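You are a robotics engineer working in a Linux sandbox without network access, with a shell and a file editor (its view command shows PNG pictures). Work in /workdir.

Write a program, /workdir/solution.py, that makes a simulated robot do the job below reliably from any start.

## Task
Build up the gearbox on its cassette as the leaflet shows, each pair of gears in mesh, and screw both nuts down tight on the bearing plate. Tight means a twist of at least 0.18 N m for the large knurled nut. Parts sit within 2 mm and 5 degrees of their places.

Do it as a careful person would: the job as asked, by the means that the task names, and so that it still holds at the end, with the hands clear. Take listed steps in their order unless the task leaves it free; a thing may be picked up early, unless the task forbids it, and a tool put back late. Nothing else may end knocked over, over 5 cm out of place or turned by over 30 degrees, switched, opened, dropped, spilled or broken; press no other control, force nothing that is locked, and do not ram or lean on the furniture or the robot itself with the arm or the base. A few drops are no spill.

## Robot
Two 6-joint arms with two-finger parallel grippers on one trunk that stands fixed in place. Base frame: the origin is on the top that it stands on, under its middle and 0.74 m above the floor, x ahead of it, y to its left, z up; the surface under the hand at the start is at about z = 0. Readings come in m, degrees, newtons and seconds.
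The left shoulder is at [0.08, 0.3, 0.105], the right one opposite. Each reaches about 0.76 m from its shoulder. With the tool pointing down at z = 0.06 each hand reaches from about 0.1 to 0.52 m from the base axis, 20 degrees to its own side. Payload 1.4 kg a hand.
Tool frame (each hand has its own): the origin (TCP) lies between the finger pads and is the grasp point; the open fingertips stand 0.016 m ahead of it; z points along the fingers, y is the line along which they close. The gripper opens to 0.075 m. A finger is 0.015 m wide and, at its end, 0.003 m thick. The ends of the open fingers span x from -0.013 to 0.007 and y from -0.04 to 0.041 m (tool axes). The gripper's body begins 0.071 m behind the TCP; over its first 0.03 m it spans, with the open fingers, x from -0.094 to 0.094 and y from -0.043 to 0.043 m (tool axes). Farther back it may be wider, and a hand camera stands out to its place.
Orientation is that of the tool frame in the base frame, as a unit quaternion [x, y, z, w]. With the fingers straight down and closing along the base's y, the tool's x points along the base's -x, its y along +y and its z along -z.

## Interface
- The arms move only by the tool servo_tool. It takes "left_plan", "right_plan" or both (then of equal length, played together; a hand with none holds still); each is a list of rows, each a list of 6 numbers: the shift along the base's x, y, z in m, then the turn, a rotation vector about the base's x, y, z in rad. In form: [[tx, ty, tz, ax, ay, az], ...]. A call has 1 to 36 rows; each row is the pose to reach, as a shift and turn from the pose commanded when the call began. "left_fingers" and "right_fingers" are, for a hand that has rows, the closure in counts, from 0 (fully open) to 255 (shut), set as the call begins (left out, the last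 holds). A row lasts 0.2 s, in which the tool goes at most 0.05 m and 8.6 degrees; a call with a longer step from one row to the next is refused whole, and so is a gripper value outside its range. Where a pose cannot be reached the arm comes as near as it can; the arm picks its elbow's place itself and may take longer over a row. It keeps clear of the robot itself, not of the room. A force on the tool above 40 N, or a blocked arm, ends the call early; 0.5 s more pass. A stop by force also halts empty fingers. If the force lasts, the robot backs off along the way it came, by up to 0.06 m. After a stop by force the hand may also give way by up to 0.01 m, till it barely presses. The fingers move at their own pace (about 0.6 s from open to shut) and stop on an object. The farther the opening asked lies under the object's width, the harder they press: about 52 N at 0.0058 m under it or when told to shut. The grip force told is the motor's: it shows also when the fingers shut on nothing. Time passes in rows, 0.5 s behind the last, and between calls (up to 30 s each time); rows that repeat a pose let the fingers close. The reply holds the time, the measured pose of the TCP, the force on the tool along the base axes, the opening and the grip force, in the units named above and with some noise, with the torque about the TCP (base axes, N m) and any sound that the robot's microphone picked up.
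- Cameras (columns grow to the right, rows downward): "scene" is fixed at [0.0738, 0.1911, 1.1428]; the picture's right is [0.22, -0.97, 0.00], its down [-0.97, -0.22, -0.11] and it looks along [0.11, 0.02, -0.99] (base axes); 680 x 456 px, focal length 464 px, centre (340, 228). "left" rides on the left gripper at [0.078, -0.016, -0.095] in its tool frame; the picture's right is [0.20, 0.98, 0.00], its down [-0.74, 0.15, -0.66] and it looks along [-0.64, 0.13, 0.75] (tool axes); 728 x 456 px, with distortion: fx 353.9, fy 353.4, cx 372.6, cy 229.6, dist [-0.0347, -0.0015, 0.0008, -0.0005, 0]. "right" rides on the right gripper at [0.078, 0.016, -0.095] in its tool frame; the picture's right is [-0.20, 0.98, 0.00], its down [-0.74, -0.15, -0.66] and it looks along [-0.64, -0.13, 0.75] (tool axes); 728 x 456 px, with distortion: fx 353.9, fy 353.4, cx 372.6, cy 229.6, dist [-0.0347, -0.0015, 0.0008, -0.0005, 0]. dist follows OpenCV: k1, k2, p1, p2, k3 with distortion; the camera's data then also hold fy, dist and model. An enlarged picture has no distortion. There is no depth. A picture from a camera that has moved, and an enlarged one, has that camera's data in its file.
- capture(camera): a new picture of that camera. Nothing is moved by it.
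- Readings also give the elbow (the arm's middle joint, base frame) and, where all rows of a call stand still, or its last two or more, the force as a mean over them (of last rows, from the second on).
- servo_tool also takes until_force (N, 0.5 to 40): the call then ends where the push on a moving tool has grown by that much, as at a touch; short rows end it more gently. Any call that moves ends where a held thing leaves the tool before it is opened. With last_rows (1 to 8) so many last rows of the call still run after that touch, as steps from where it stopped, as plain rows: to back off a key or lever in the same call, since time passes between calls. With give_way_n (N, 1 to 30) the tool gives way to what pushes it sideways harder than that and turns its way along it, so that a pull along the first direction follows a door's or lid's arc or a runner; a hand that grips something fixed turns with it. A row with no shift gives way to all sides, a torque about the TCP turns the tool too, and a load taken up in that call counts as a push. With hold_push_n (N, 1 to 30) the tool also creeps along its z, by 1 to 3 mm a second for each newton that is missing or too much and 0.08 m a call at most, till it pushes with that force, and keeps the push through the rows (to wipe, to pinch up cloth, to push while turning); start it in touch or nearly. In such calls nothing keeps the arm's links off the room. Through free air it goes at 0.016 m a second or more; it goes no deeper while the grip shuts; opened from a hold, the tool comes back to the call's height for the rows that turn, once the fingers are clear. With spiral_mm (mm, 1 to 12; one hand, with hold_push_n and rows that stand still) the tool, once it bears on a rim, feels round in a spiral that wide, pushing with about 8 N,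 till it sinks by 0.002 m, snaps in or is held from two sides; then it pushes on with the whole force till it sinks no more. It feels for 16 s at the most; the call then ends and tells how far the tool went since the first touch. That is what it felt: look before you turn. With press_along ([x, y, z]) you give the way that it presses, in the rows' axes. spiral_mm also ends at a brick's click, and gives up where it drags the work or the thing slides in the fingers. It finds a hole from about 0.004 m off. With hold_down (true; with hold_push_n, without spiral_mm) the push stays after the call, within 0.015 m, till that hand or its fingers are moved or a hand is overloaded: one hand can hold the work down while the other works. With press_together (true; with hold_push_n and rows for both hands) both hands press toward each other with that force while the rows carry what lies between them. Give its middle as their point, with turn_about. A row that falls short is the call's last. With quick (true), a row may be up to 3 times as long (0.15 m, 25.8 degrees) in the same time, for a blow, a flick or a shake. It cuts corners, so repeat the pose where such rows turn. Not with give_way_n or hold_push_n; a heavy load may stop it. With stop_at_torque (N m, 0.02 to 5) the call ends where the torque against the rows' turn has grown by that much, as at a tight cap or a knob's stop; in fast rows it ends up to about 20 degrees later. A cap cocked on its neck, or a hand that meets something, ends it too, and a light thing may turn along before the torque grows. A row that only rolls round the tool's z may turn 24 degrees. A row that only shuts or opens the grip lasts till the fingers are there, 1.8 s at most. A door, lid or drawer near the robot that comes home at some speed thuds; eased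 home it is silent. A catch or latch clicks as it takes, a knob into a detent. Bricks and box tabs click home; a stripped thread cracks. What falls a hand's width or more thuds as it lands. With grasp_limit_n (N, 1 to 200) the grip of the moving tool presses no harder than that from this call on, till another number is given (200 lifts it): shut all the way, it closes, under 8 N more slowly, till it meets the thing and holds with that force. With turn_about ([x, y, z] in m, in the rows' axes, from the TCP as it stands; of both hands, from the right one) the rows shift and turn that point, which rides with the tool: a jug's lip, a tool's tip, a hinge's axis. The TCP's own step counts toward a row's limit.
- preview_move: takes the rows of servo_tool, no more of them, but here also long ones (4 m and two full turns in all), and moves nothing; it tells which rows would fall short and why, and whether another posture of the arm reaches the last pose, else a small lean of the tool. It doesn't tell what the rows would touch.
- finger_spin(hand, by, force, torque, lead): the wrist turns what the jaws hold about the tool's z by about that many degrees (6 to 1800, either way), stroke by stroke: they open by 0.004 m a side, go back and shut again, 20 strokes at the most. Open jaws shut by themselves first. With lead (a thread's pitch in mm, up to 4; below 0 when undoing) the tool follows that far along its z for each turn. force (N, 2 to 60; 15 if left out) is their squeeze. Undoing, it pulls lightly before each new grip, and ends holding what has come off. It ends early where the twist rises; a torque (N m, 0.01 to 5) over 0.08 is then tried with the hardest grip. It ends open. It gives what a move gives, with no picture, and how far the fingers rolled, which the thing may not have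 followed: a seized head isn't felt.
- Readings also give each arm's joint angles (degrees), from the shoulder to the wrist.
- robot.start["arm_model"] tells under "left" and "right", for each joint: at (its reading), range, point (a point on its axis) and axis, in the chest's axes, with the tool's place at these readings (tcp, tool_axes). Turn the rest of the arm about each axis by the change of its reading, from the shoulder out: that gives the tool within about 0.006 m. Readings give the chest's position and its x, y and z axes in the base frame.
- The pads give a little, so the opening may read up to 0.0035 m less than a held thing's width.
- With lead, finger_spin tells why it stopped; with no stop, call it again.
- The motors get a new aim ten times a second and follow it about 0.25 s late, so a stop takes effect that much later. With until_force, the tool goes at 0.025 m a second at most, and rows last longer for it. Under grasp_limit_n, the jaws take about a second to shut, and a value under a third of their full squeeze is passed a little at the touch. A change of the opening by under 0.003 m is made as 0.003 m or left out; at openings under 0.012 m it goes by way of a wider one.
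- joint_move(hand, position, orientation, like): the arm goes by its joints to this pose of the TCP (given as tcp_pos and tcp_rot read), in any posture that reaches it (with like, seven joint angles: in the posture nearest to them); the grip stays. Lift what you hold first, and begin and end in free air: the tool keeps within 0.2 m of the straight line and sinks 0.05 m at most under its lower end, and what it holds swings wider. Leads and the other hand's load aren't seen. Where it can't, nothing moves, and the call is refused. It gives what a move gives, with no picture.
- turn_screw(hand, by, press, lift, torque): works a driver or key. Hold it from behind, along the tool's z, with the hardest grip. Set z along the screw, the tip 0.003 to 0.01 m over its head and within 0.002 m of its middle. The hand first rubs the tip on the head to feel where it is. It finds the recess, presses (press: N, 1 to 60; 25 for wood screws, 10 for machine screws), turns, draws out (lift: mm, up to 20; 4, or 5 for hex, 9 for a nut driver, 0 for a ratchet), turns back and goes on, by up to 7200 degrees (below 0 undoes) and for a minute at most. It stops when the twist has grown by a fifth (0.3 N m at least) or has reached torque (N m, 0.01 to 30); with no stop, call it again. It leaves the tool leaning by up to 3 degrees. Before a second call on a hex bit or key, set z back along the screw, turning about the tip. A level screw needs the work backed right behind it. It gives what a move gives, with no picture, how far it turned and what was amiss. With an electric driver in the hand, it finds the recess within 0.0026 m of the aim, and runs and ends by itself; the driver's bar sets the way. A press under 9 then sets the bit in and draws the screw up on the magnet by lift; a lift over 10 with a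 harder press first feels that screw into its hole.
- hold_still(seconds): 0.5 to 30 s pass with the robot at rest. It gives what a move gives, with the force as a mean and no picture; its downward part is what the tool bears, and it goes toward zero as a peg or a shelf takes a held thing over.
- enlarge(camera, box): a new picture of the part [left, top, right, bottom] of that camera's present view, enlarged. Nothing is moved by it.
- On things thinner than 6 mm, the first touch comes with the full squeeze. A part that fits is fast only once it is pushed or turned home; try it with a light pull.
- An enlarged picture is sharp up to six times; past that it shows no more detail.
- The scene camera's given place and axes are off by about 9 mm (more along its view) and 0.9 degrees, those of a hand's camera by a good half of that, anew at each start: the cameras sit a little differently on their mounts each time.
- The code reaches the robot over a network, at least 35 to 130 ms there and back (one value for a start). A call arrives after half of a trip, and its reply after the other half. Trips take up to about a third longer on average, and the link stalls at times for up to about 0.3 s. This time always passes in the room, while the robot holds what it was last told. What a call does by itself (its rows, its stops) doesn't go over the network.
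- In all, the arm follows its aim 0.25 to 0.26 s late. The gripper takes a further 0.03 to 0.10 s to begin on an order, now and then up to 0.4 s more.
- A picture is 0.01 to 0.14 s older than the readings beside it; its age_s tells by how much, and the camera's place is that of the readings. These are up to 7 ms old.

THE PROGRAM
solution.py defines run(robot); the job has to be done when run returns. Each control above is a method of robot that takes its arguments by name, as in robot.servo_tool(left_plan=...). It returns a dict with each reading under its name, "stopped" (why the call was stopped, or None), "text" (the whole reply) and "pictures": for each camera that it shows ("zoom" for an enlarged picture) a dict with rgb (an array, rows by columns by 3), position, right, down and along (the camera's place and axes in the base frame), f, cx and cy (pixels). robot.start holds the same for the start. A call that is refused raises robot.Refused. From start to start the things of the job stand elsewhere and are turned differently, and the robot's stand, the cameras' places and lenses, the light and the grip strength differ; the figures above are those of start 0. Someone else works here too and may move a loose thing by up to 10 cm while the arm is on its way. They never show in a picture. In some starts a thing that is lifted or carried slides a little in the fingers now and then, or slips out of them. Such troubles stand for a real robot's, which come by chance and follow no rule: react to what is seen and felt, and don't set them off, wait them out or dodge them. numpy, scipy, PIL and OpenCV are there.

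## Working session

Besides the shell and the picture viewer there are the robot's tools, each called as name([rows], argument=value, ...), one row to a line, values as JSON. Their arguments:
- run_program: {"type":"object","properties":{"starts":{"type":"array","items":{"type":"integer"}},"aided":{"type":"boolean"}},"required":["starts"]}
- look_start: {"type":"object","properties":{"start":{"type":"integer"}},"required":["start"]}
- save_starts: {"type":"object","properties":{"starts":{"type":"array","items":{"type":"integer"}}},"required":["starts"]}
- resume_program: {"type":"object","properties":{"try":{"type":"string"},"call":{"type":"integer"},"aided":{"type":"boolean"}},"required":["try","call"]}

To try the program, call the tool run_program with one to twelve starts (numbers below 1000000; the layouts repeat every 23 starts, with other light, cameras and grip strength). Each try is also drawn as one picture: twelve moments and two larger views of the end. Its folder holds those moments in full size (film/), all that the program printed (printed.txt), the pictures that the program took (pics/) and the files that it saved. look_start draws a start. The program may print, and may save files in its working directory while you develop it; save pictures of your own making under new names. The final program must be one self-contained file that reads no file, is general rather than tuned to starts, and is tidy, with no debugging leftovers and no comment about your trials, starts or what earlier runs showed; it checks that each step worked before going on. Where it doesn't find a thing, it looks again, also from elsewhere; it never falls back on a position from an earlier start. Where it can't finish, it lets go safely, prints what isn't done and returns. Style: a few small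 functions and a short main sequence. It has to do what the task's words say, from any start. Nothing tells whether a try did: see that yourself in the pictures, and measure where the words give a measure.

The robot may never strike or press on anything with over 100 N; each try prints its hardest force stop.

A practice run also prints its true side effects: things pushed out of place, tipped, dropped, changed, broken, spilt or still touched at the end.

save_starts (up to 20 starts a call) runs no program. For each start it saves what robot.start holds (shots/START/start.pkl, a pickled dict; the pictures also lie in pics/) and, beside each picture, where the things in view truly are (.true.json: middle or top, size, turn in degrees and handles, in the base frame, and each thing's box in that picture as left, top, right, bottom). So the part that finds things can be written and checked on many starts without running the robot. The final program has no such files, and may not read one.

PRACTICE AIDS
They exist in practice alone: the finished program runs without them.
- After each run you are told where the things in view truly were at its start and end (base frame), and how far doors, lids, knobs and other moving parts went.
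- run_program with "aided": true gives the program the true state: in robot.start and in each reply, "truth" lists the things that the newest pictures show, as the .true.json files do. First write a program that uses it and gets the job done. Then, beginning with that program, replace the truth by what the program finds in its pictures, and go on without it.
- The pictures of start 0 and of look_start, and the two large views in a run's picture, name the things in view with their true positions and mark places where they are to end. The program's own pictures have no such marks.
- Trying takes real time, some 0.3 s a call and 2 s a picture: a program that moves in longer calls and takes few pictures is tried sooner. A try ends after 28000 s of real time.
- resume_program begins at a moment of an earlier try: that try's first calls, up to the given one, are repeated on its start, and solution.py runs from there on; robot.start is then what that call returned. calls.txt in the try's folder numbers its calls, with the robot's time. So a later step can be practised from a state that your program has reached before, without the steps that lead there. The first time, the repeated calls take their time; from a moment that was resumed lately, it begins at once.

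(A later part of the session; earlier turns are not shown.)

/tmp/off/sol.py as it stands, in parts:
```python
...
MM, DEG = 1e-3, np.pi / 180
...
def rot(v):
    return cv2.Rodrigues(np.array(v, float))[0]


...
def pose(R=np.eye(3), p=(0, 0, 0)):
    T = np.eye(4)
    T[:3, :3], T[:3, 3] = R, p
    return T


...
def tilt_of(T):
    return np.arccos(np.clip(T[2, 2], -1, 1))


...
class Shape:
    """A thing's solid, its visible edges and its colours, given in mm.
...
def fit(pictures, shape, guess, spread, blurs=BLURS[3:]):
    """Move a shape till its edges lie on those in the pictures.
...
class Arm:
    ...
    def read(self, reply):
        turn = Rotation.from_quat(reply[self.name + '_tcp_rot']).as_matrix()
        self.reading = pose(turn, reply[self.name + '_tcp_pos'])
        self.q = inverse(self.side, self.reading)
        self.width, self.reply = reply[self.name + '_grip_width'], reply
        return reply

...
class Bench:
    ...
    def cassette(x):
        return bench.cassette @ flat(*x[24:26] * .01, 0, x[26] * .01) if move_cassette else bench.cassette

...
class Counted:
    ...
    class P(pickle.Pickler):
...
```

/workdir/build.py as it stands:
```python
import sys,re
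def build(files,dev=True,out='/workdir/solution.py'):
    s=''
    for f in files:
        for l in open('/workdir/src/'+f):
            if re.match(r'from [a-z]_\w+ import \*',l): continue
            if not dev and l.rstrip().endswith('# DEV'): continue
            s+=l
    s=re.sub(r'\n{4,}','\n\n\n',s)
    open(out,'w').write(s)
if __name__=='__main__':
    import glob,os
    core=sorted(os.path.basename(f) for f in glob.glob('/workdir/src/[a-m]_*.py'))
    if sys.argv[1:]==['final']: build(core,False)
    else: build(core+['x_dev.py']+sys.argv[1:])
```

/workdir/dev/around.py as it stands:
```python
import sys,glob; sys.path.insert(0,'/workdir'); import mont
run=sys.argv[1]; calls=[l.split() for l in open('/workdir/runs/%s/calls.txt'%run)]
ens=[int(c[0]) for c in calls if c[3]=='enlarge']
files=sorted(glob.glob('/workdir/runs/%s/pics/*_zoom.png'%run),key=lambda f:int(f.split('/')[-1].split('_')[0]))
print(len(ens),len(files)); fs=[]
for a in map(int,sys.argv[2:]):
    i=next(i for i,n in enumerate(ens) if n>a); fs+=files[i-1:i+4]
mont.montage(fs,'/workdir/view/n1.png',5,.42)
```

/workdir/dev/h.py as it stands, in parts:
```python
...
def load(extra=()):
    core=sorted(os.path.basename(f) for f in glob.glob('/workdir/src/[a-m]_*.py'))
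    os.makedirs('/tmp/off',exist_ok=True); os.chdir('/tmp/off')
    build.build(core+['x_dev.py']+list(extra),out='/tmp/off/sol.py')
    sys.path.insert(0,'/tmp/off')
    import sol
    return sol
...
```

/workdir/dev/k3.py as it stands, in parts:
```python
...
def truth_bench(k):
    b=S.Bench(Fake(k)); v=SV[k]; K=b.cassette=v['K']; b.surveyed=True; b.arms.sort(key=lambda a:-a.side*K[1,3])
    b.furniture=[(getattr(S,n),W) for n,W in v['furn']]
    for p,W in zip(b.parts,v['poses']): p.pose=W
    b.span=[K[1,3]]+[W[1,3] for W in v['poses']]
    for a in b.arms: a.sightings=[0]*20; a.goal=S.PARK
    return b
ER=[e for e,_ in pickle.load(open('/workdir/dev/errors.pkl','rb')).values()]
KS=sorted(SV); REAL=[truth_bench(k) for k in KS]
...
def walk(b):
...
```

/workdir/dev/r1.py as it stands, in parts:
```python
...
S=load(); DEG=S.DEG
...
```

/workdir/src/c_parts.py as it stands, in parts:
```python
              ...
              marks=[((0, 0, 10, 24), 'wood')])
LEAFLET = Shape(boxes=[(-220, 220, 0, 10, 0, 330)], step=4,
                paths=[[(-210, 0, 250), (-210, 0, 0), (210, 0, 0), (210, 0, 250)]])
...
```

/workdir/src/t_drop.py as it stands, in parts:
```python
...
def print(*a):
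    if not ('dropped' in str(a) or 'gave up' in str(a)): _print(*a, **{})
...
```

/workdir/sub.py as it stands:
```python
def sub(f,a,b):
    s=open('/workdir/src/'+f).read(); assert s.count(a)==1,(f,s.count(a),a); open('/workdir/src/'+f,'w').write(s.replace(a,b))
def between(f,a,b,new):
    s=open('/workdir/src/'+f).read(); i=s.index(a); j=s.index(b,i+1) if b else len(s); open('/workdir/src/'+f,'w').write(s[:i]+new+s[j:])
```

View /workdir/view/n2.png

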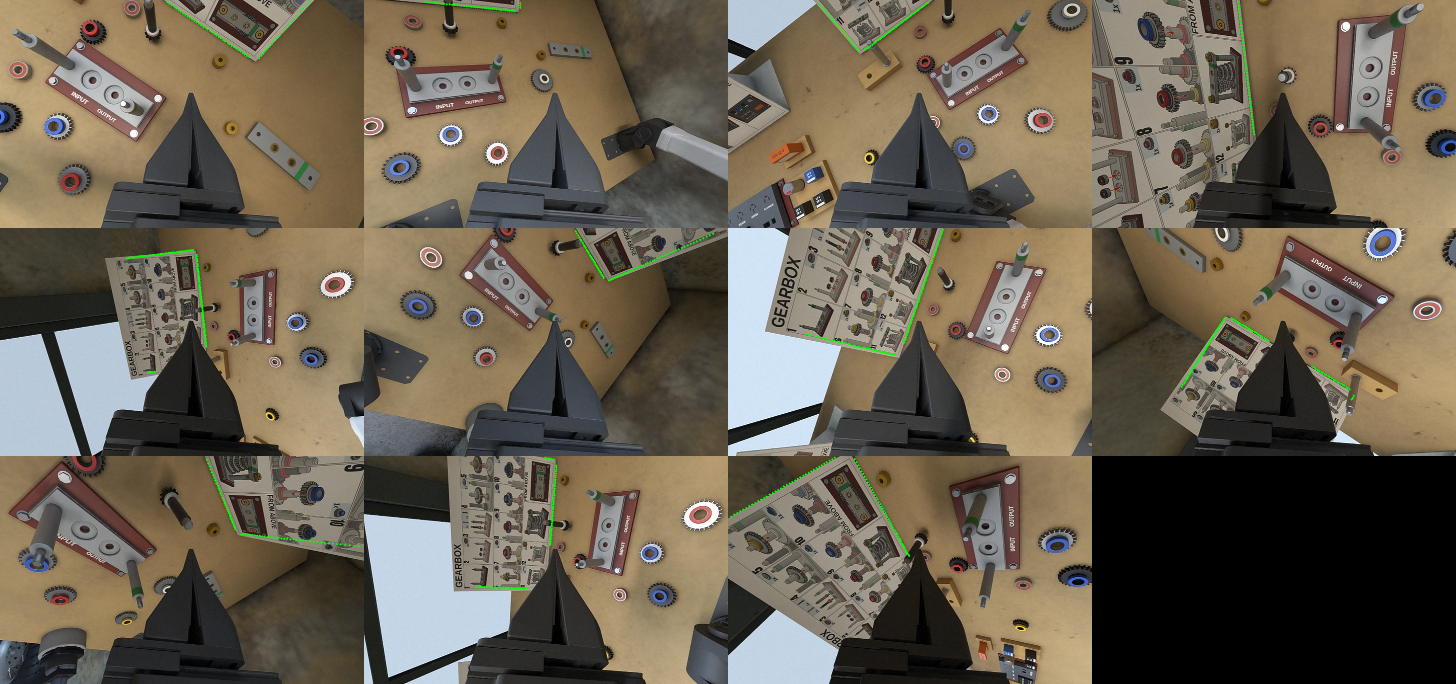

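```bash
cd /workdir && python3 - <<'EOF'
import pickle
T=pickle.load(open('dev/truths.pkl','rb'))
for k in (0,4,22): print([t for t in T[k] if 'leaflet' in t['name']])
EOF
cat >> dev/r1.py <<'EOF'
if os.environ.get('TILT'):
    base=W@inv(S.LEANING)
    for tilt in range(14,40,2):
        V=base@S.pose(S.rot([-tilt*DEG,0,0]))
        V,_,sc=S.fit(pictures,S.LEAFLET,V,[.01,.01,.001,.003,.003,.03],(5,3.5,2.5,2)); print(tilt,round(sc,3),V[:3,3]*1e3,round(S.tilt_of(V)/DEG,1))
EOF
cd dev; TILT=1 python3 r1.py 053_start321; TILT=1 python3 r1.py 053_start300; grep -n "LEANING\|BACKDROP" ../src/[a-h]*.py
```

```text
[{'name': 'gearbox leaflet', 'centre': [0.623, 0.217, 0.133], 'size': [0.42, 0.193, 0.265], 'yaw': -93.0, 'tilt': 0, 'foot_top_z': [0.0, 0.265], 'box': [285, 0, 495, 131]}]
[{'name': 'gearbox leaflet', 'centre': [0.581, 0.108, 0.133], 'size': [0.42, 0.193, 0.265], 'yaw': -90.0, 'tilt': 0, 'foot_top_z': [0.0, 0.265], 'box': [375, 12, 617, 251]}]
[{'name': 'gearbox leaflet', 'centre': [0.616, 0.163, 0.133], 'size': [0.42, 0.193, 0.265], 'yaw': -88.0, 'tilt': 0, 'foot_top_z': [0.0, 0.265], 'box': [211, 114, 318, 244]}]
leaflet 0.7220922842900267 [ 0.53  0.16 -0.  ]
cassette [317.43 162.82] -89.76514423027633 leaflet True [529.02 162.22  -0.37] -87.77129029438387 35.55208761446554
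14 0.582 [529.8  165.85  -0.88] 14.0
16 0.598 [529.86 165.69  -0.88] 16.0
18 0.617 [529.95 165.52  -0.97] 18.1
20 0.645 [529.96 165.15  -1.03] 20.1
22 0.682 [530.03 164.9   -1.11] 22.1
24 0.728 [529.67 164.49  -0.96] 24.1
26 0.773 [528.98 164.15  -0.49] 26.1
28 0.798 [527.74 163.97  -0.04] 28.0
30 0.784 [526.64 164.01   1.03] 29.9
32 0.729 [528.09 163.03  -0.26] 32.1
34 0.733 [528.11 162.56  -0.17] 34.0
36 0.726 [528.22 162.14  -0.35] 36.0
38 0.73 [527.86 161.82   0.04] 38.0
leaflet 0.7438064466783889 [0.54 0.22 0.  ]
cassette [312.21 154.27] -90.19772497459189 leaflet True [538.75 220.27   0.17] -92.02805102985405 35.56729217954313
14 0.642 [538.87 214.65  -0.02] 14.1
16 0.656 [538.85 214.34  -0.02] 16.1
18 0.672 [538.94 214.05  -0.11] 18.1
20 0.692 [538.84 213.76  -0.04] 20.1
22 0.713 [538.78 213.54   0.01] 22.1
24 0.744 [538.67 213.35   0.09] 24.1
26 0.783 [538.16 213.3    0.49] 26.1
28 0.817 [537.15 213.62   1.3 ] 28.1
30 0.778 [537.55 215.55   1.05] 30.0
32 0.765 [538.81 220.28   0.13] 32.0
34 0.749 [538.37 220.64   0.5 ] 34.0
36 0.746 [538.48 220.21   0.39] 36.1
38 0.75 [538.03 220.31   0.78] 38.0
../src/c_parts.py:50:LEANING = pose(rot([-.62, 0, 0]))  # as a leaflet stands
../src/f_bench.py:9:BACKDROP = Shape(boxes=[(-2400, 0, 0, 300, 0, 330)])  # where leaflets may stand
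../src/f_bench.py:40:                   (BACKDROP, flat(.44, -1.2 if unseen else beyond + .03, 0, -np.pi / 2) @ LEANING)]
../src/g_find.py:7:    guesses = [bench.cassette @ flat(0, .22, 0, yaw * DEG) @ LEANING for yaw in range(-6, 7, 2)]
../src/g_find.py:11:    bench.furniture.append((LEAFLET, W) if score > .5 else (BACKDROP, guesses[3] @ flat(1.2, 0)))
```

```bash
cd /workdir && python3 - <<'EOF'
from sub import *
sub('c_parts.py',"LEANING = pose(rot([-.62, 0, 0]))","LEANING = pose(rot([-28 * DEG, 0, 0]))")
sub('c_parts.py',"LEAFLET = Shape(boxes=[(-220, 220, 0, 10, 0, 330)]","LEAFLET = Shape(boxes=[(-220, 220, 0, 10, 0, 310)]")
sub('f_bench.py',"BACKDROP = Shape(boxes=[(-2400, 0, 0, 300, 0, 330)])","BACKDROP = Shape(boxes=[(-2400, 0, 0, 300, 0, 310)])")
EOF
sed -n '298,332p;545,632p' runs/053_start321/calls.txt | awk '{printf "%s:%s:%s  ", $1,$2,substr($4,1,5)} NR%10==0{print ""}'; echo; python3 dev/around.py 053_start321 315 552 576 629; sed -n 60,90p dev/k3.py; cat dev/k2.py | head -40
```

```text
298:580.4:joint  299:581.9:servo  300:585.3:servo  301:585.6:enlar  302:586.3:enlar  303:592.8:servo  304:593.0:enlar  305:593.4:enlar  306:593.8:enlar  307:597.8:enlar  
308:599.0:servo  309:600.9:servo  310:602.4:servo  311:603.5:servo  312:604.7:servo  313:605.9:servo  314:607.0:servo  315:607.9:joint  316:609.3:servo  317:609.6:enlar  
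318:620.8:servo  319:621.1:enlar  320:621.5:enlar  321:623.1:servo  322:624.2:servo  323:625.4:servo  324:626.7:servo  325:628.7:servo  326:630.7:servo  327:632.6:servo  
328:633.7:servo  329:637.7:servo  330:638.6:joint  331:640.2:servo  332:643.5:servo  545:968.5:enlar  546:970.7:servo  547:971.8:servo  548:973.2:servo  549:974.3:servo  
550:975.4:servo  551:976.8:servo  552:977.7:joint  553:979.2:servo  554:980.6:servo  555:988.5:servo  556:994.2:servo  557:994.5:enlar  558:995.3:enlar  559:995.7:enlar  
560:996.2:enlar  561:997.2:servo  562:999.2:servo  563:1000.6:servo  564:1001.7:servo  565:1003.6:servo  566:1004.9:servo  567:1005.1:enlar  568:1012.0:servo  569:1012.3:enlar  
570:1012.9:enlar  571:1015.9:servo  572:1017.0:servo  573:1018.2:servo  574:1019.5:servo  575:1021.5:servo  576:1022.5:joint  577:1024.1:servo  578:1026.3:servo  579:1026.6:enlar  
580:1027.5:enlar  581:1028.6:previ  582:1028.9:previ  583:1029.2:previ  584:1029.5:previ  585:1029.9:previ  586:1030.1:previ  587:1030.4:previ  588:1030.8:previ  589:1031.2:previ  
590:1031.5:previ  591:1031.7:previ  592:1032.0:previ  593:1032.3:previ  594:1032.6:previ  595:1032.8:previ  596:1033.1:previ  597:1033.3:previ  598:1033.6:previ  599:1033.9:previ  
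600:1034.2:previ  601:1034.5:previ  602:1034.8:previ  603:1035.1:previ  604:1035.3:previ  605:1035.6:previ  606:1035.9:previ  607:1036.1:previ  608:1036.4:previ  609:1040.3:servo  
610:1040.6:enlar  611:1040.9:enlar  612:1041.3:enlar  613:1041.7:enlar  614:1042.9:servo  615:1044.9:servo  616:1046.0:servo  617:1047.1:servo  618:1048.3:servo  619:1049.4:servo  
620:1051.1:servo  621:1052.5:servo  622:1052.7:enlar  623:1055.8:servo  624:1056.0:enlar  625:1058.0:servo  626:1059.2:servo  627:1060.3:servo  628:1061.4:servo  629:1062.4:joint  
630:1063.9:servo  631:1065.5:servo  632:1068.5:servo  
238 238
    return out,fails
def job(seed):
    t0=time.time(); b=shuffled(seed); out,fails=walk(b)
    print(seed,b.cassette[:2,3],' '.join(out),round(time.time()-t0),'FAIL %s'%fails if fails else '',flush=True)
if __name__=='__main__':
  if len(sys.argv)==1:
    for k,b in zip(KS,REAL):
        ps=[p for p in b.parts if p.pose is not None and p.name!='output shaft']
        f=lambda th:round(1e3*min(gap(p,p.pose,th(p)) for p in ps))
        print(k,b.cassette[:2,3],len(ps),'parts',f(lambda p:[(q.shape,q.pose) for q in ps if q is not p]),'cass',f(lambda p:[(S.CASSETTE,b.cassette)]),'leaf',f(lambda p:b.furniture[:1]),'block',f(lambda p:b.furniture[1:] or b.furniture),'stand',f(lambda p:[(S.STAND,np.eye(4))]),'reach',np.round([g(min(norm(p.pose[:2,3]-[.06,s*.3]) for s in (1,-1)) for p in ps) for g in (min,max)],3))
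  else:
    with Pool(2) as P: P.map(job,range(int(sys.argv[1]),int(sys.argv[2])),1)
# flow test with a perfect fake robot and blind vision
from k1 import *
from scipy.spatial.transform import Rotation as Ro
img=cv2.imread('/workdir/start0/pics/000_left.png')[:453,:,::-1].copy()
class Rob:
    class Refused(Exception): pass
    def __init__(s,k):
        s.start=Fake(k).start; s.r=dict(s.start); s.r.update(text='',stopped=None); s.calls=0; s.n=0; s.rows=0
        s.T={n:S.forward(sd,S.PARK) for n,sd in (('left',1),('right',-1))}; s.w={'left':0,'right':0}
    def rep(s):
        s.calls+=1
        for n,T in s.T.items():
            s.r[n+'_tcp_pos']=list(T[:3,3]); s.r[n+'_tcp_rot']=list(Ro.from_matrix(T[:3,:3]).as_quat()); s.r[n+'_grip_width']=s.w[n]
        s.r['t']=s.rows*.2+s.calls*.6
        return dict(s.r)
    def servo_tool(s,**k):
        s.r['stopped']=None
        for n in s.T:
            if n+'_plan' in k:
                rows=np.array(k[n+'_plan']); s.rows+=len(rows); assert 0<len(rows)<=36
                P=[s.T[n]]+[S.nudge(s.T[n],r) for r in rows]
                for A,B in zip(P,P[1:]):
                    d=S.delta(B,A); assert norm(d[:3])<.05 and norm(d[3:])<8.6*DEG,d
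                s.T[n]=P[-1]
                if n+'_fingers' in k: s.w[n]=.075*(1-k[n+'_fingers']/255) or (s.part.width-.001 if s.part else 0)
                if 'stop_at_torque' in k:
                    s.n+=1
                    if s.n%13==0: s.r['stopped']='torque'; s.r[n+'_torque']=[0,0,.4]
        return s.rep()
    def preview_move(s,**k): return dict(text='')
    def joint_move(s,**k): s.r['stopped']=None; return s.rep()
    def enlarge(s,**k):
        s.calls+=1
        return dict(pictures=dict(zoom=dict(rgb=img,f=354,cx=364,cy=226,right=[1,0,0],down=[0,1,0],along=[0,0,1],position=[0,0,0])))
k=int(sys.argv[1]); b=truth_bench(k); R=Rob(k); R.part=None
for a in b.arms: a.robot=R; a.read(R.rep()); a.aim=a.reading; a.goal=a.q
b.busy=b.arms[0]
if len(sys.argv)>2:
    b.loose[0].pose=None; b.loose[1].pose=None
    for sv in (False,True): b.surveyed=sv; S.search(b,b.loose,None if not sv else np.array([.3,.1,0]))
```

View /workdir/view/n1.png

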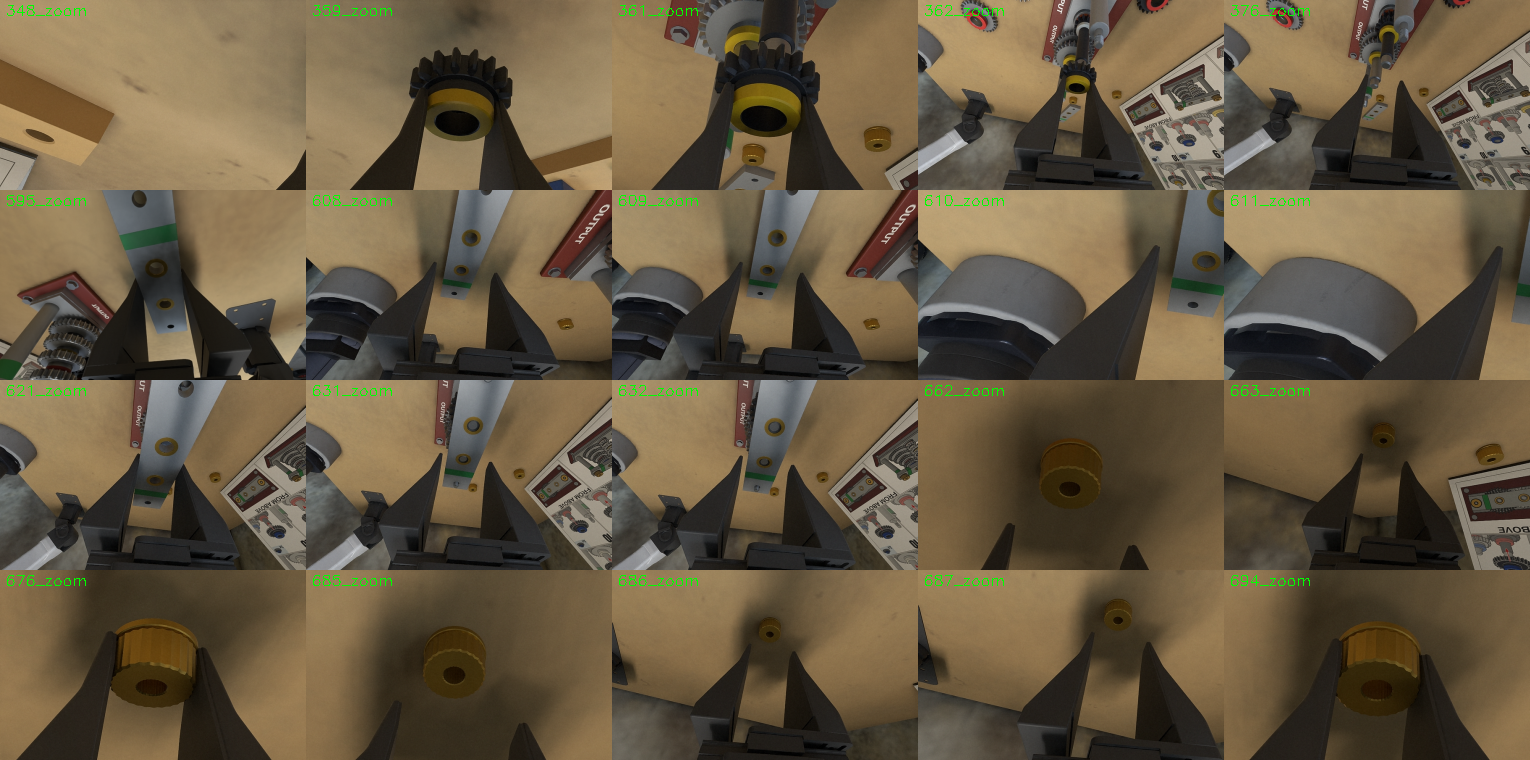

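```bash
cd /workdir && cat > solution.py <<'EOF'
def run(robot):
    print('\n'.join(l for l in robot.start['text'].split('\n') if not l.startswith(('right','chest'))))
    robot.capture(camera='left'); robot.capture(camera='scene')
EOF
(cd dev; nohup python3 k1.py $(seq 0 22) > /tmp/k1.out 2>&1 &) ; sed -n 80,120p src/c_parts.py
```

```text
    def opening(self):
        """Narrow for a gear, so that its disc stops fingers that come too low."""
        return self.width + (.01 if 'gear' in self.name else .018)


def parts_in_order():
    parts = [Part('bearing', BEARING, 32, 4.5, x, SEAT_FLOOR, BAR_TOP) for x in SEAT.values()]
    parts += [Part('input shaft', INPUT_SHAFT, 15, 76, SEAT['input'], SHAFT_FOOT, 28),
              Part('output shaft', OUTPUT_SHAFT, 17, 76, SEAT['output'], SHAFT_FOOT, 28)]
    for colour, pinion, z in (('white', 13, 30.5), ('yellow', 17, 49.5), ('red', 21, 68.5), ('blue', 24, 87.5)):
        parts.append(Part(colour + ' output gear', gear_shape(46 - pinion, 14.2, 8.95, colour), 28.4, 11,
                          SEAT['output'], z, SHAFT_TOP))
        if colour != 'white':
            parts.append(Part(colour + ' input gear', gear_shape(pinion, 12.65, 7.95, colour), 25.3, 11,
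                              SEAT['input'], z, SHAFT_TOP))
    parts.append(Part('plate', PLATE, 40, 2.5, 0, POST_TOP, STUD_TOP))
    return parts + [Part('nut', NUT, 23.4, 4, x, POST_TOP + 12, STUD_TOP) for x in POSTS]
```

resume_program(try="053_start321", call=313)

```text
start 321: the program ran to its end; ended at 606 s after 2 calls; force stops 0; side effects: gear in is still touched; picture: runs/057_start321/film.png
truly, at the start (base frame, m): ball bearing middle [0.256, 0.295, 0.005], turned 170.0 degrees; ball bearing middle [0.466, 0.207, 0.005], turned -147.0 degrees; input shaft middle [0.443, 0.142, 0.054], turned -38.0 degrees; output shaft middle [0.437, 0.316, 0.059], turned -86.0 degrees; white banded output gear middle [0.306, -0.059, 0.01], turned 5.0 degrees; yellow banded output gear middle [0.146, -0.078, 0.01], turned -50.0 degrees; yellow banded input gear middle [0.261, 0.465, 0.01], turned 86.0 degrees; red banded output gear middle [0.151, 0.11, 0.01], turned -174.0 degrees; red banded input gear middle [0.386, 0.239, 0.01], turned 166.0 degrees; blue banded input gear middle [0.176, 0.268, 0.01], turned -16.0 degrees; bearing plate middle [0.396, -0.201, 0.006], turned -96.0 degrees; large knurled nut middle [0.383, -0.08, 0.008], turned 31.0 degrees; shaft block middle [0.436, 0.343, 0.012], turned -86.0 degrees; gearbox leaflet middle [0.616, 0.163, 0.133], turned -88.0 degrees; blue relay middle [0.294, 0.608, 0.022], turned -90.0 degrees; ignition module middle [0.377, 0.648, 0.031], turned -90.0 degrees
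truly, at the end (base frame, m): ball bearing middle [0.312, 0.181, 0.023], turned 68.0 degrees; input shaft middle [0.312, 0.181, 0.063], turned -43.0 degrees; output shaft middle [0.312, 0.135, 0.063], turned -115.0 degrees; white banded output gear middle [0.312, 0.135, 0.04], turned -21.0 degrees; yellow banded output gear middle [0.312, 0.135, 0.059], turned -6.0 degrees; yellow banded input gear middle [0.261, 0.465, 0.01], turned 86.0 degrees; red banded output gear middle [0.151, 0.11, 0.01], turned -174.0 degrees; red banded input gear middle [0.386, 0.239, 0.01], turned 166.0 degrees; blue banded output gear middle [0.212, 0.186, 0.01], turned 4.0 degrees; blue banded input gear middle [0.176, 0.268, 0.01], turned -16.0 degrees; bearing plate middle [0.396, -0.201, 0.006], turned -96.0 degrees; black relay middle [0.234, 0.608, 0.022], turned -90.0 degrees; blue relay middle [0.294, 0.608, 0.022], turned -90.0 degrees; relay holder middle [0.264, 0.638, 0.007], turned -90.0 degrees; black relay middle [0.234, 0.668, 0.022], turned -90.0 degrees; flasher relay middle [0.294, 0.668, 0.026], turned -90.0 degrees
t: 605.9
left_tcp_pos: [0.2618, 0.4597, 0.0251]
left_tcp_rot: [-0.348, 0.924, 0.053, 0.147]
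left_ft_force: [-0.6, -0.8, 1.3]
left_torque: [0.02, -0.04, -0.05]
left_grip_width: 0.0342
left_grip_force: 0.1
left_joint angles: [-38.4, -5.7, 0.0, 133.0, 34.8, 90.7, 2.8]
left_elbow: [0.0551, 0.296, 0.368]
left joints allow a turn about the tool's z of: [130.0, -120.0]
```

resume_program(try="053_start321", call=314)

```text
start 321: the program ran to its end; ended at 607 s after 2 calls; force stops 1, the hardest at 40 N; side effects: gear in is still touched; picture: runs/058_start321/film.png
truly, at the start (base frame, m): ball bearing middle [0.256, 0.295, 0.005], turned 170.0 degrees; ball bearing middle [0.466, 0.207, 0.005], turned -147.0 degrees; input shaft middle [0.443, 0.142, 0.054], turned -38.0 degrees; output shaft middle [0.437, 0.316, 0.059], turned -86.0 degrees; white banded output gear middle [0.306, -0.059, 0.01], turned 5.0 degrees; yellow banded output gear middle [0.146, -0.078, 0.01], turned -50.0 degrees; yellow banded input gear middle [0.261, 0.465, 0.01], turned 86.0 degrees; red banded output gear middle [0.151, 0.11, 0.01], turned -174.0 degrees; red banded input gear middle [0.386, 0.239, 0.01], turned 166.0 degrees; blue banded input gear middle [0.176, 0.268, 0.01], turned -16.0 degrees; bearing plate middle [0.396, -0.201, 0.006], turned -96.0 degrees; large knurled nut middle [0.383, -0.08, 0.008], turned 31.0 degrees; shaft block middle [0.436, 0.343, 0.012], turned -86.0 degrees; gearbox leaflet middle [0.616, 0.163, 0.133], turned -88.0 degrees; blue relay middle [0.294, 0.608, 0.022], turned -90.0 degrees; ignition module middle [0.377, 0.648, 0.031], turned -90.0 degrees
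truly, at the end (base frame, m): ball bearing middle [0.312, 0.181, 0.023], turned 68.0 degrees; input shaft middle [0.312, 0.181, 0.063], turned -43.0 degrees; output shaft middle [0.312, 0.135, 0.063], turned -115.0 degrees; white banded output gear middle [0.312, 0.135, 0.04], turned -21.0 degrees; yellow banded output gear middle [0.312, 0.135, 0.059], turned -6.0 degrees; yellow banded input gear middle [0.262, 0.465, 0.011], turned 89.0 degrees; red banded output gear middle [0.151, 0.11, 0.01], turned -174.0 degrees; red banded input gear middle [0.386, 0.239, 0.01], turned 166.0 degrees; blue banded output gear middle [0.212, 0.186, 0.01], turned 4.0 degrees; blue banded input gear middle [0.176, 0.268, 0.01], turned -16.0 degrees; bearing plate middle [0.396, -0.201, 0.006], turned -96.0 degrees; black relay middle [0.234, 0.608, 0.022], turned -90.0 degrees; blue relay middle [0.294, 0.608, 0.022], turned -90.0 degrees; relay holder middle [0.264, 0.638, 0.007], turned -90.0 degrees; black relay middle [0.234, 0.668, 0.022], turned -90.0 degrees; flasher relay middle [0.294, 0.668, 0.026], turned -90.0 degrees
t: 607.0
left_tcp_pos: [0.2627, 0.4595, 0.0272]
left_tcp_rot: [-0.349, 0.924, 0.051, 0.148]
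left_ft_force: [0.8, 0.1, 0.3]
left_torque: [0.04, 0.0, -0.04]
left_grip_width: 0.0239
left_grip_force: 58.3
left_joint angles: [-38.4, -5.9, 0.0, 132.6, 35.2, 90.4, 2.9]
left_elbow: [0.0551, 0.296, 0.368]
left joints allow a turn about the tool's z of: [130.0, -120.0]
stops so far: 1, the hardest at 40 N
stopped in row 2 (left hand): the force on the tool passed its limit at 40 N (the readings are from after the stop); the commanded pose is now the measured one
```

```bash
cd /workdir && python3 build.py final; cat /tmp/k1.out
```

```text
0 [0.3  0.23]  10  10  10  10  20  10  20  20  10  10  40 X10>10 10s150 10s150 40
1 [0.31 0.23]  10   0  10  10  20  10  20  10  10  10  10  30 40>10s150 20>10s150 88
2 [0.32 0.05]   0  20  10  10   ?  20  20  20  10  20  10 X10>10 10s150 20s120 38
3 [0.29 0.23]  10   0  10  10  20  10  20  40 20#no free way   10  10 X20>10 10s150 10s150 75
4 [0.26 0.11]   0  10  75  10  20  30  20  40   ?  30  10  30 10s150 10s150 34
5 [0.28 0.19]   0   0  10  10  20  10  20  40  10  20  10 30>0 10s150 30>10s150 58
6 [0.31 0.12]   0   ?  10  10  20  10  20  10   ?  20  10  10 10s150 20s150 26
7 [0.31 0.11]   0  10  10  10  20  20  20  20  10  40  10  20 10s150 40>20s144 46
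Traceback (most recent call last):
  File "/workdir/dev/k1.py", line 22, in <module>
    b=truth_bench(k); out=[]; t0=time.time()
  File "/workdir/dev/k1.py", line 8, in truth_bench
    L=S.flat(*lf[0]['centre'][:2],0,lf[0]['yaw']*DEG); K=L@S.flat(0,-.319)
              ~~^^^
IndexError: list index out of range
```

```bash
cd /workdir/dev && python3 - <<'EOF'
s=open('k3.py').read()
s=s.replace("b.furniture=[(getattr(S,n),W) for n,W in v['furn']]","b.furniture=[(getattr(S,n),W@S.pose(S.rot([.62,0,0]))@S.LEANING if n in('LEAFLET','BACKDROP') else W) for n,W in v['furn']]")
open('k3.py','w').write(s)
EOF
cat > k9.py <<'EOF'
from k3 import *
def real(k):
    t0=time.time(); b=truth_bench(k)
    for a in b.arms: a.errors=ER[k%len(ER)]
    out,fails=walk(b); print(k,k%23,b.cassette[:2,3],' '.join(out),round(time.time()-t0),'FAIL %s'%fails if fails else '',flush=True)
with Pool(2) as P: P.map(real,KS,1)
EOF
python3 -c "
import pickle; print(sorted(pickle.load(open('surveyed.pkl','rb'))))"; timeout 575 python3 k9.py
```

```text
[0, 1, 2, 3, 4, 5, 6, 7, 8, 9, 10, 11, 12, 13, 14, 15, 16, 17, 18, 19, 20, 21, 22]
0 0 [0.31 0.15] 0 10 10 10 20 10 20 20 10 10 10 X10>10 10 10 47 
1 1 [0.31 0.15] 0 10 10 10 20 10 20 10 10 10 10 30 10 20>10 71 
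2 2 [0.31 0.16] 0 20 10 10 20 10 20 10 10 10 10 40 10 10 42 
3 3 [0.31 0.15] 10 10 10 10 20 10 20 40 10 10 10 X20>10 10 10 44 
4 4 [0.26 0.11] 0 10 112>70 10 20 20 20 40 10 30 10 30 10 10 55 
5 5 [0.32 0.11] 0 0 10 10 20 20 20 40 10 20 10 30>10 10 20>20 60 
6 6 [0.33 0.15] 0 0 10 10 20 10 20 10 10 30 10 10 10 10 41 
8 8 [0.32 0.16] 0 0 10 20 20 10 20 30 10 10 10 0 10 20 39 
7 7 [0.3 0.1] 0 10 10 10 20 20 20 20 10 40 10 20 10 40>20 52 
10 10 [0.32 0.17] 0 0 10 10 20 10 20 40 10 10 10 20 10 20 34 
9 9 [0.32 0.16] 0 0 20 20 20 10 20 20 10 50 10 30 10 10 38 
12 12 [0.32 0.16] 0 0 20 10 20 30 20 20 10 20 10 30 10 10 35 
11 11 [0.29 0.16] 0 0 10 10 20 30 20>20 10 10 10 10 20 10 10 48 
13 13 [ 0.26 -0.4 ] 0 0 10 10 20 10 20 10 10 10 10 0 10 10 37 
14 14 [0.3  0.16] 10 0 10 10 20 30 20 10 10 10 10 20 10 20>10 34 
15 15 [0.3  0.16] 0 10 10 10 20 30 20 10 10 10 10 10>10 20 40>20 50 
16 16 [ 0.26 -0.29] 10 0 10 10 30>0 10 20 10 20 10 10 0 10 10 74 
17 17 [0.25 0.11] 0 10 10 10 20 20 20 10 10 30 10 20 10 20 40 
18 18 [ 0.31 -0.24] 0 0 10 20 20 10 0 10 20 10 10 10 10>10 10 39 
19 19 [0.33 0.16] 10 0 10 10 20 30 20 10 10 10 10 30 10 20 32 
20 20 [0.32 0.11] 0 10 10 10 20 50 20 10 10 10 10 10 10 20 35 
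21 21 [ 0.31 -0.24] 0 0 20 20 20 10 20 10 10 10 10 10 10 10 34 
22 22 [0.32 0.16] 0 0 10 10 20 10 20 10 10 10 10 X0>10 20>10 20>10 39 
```

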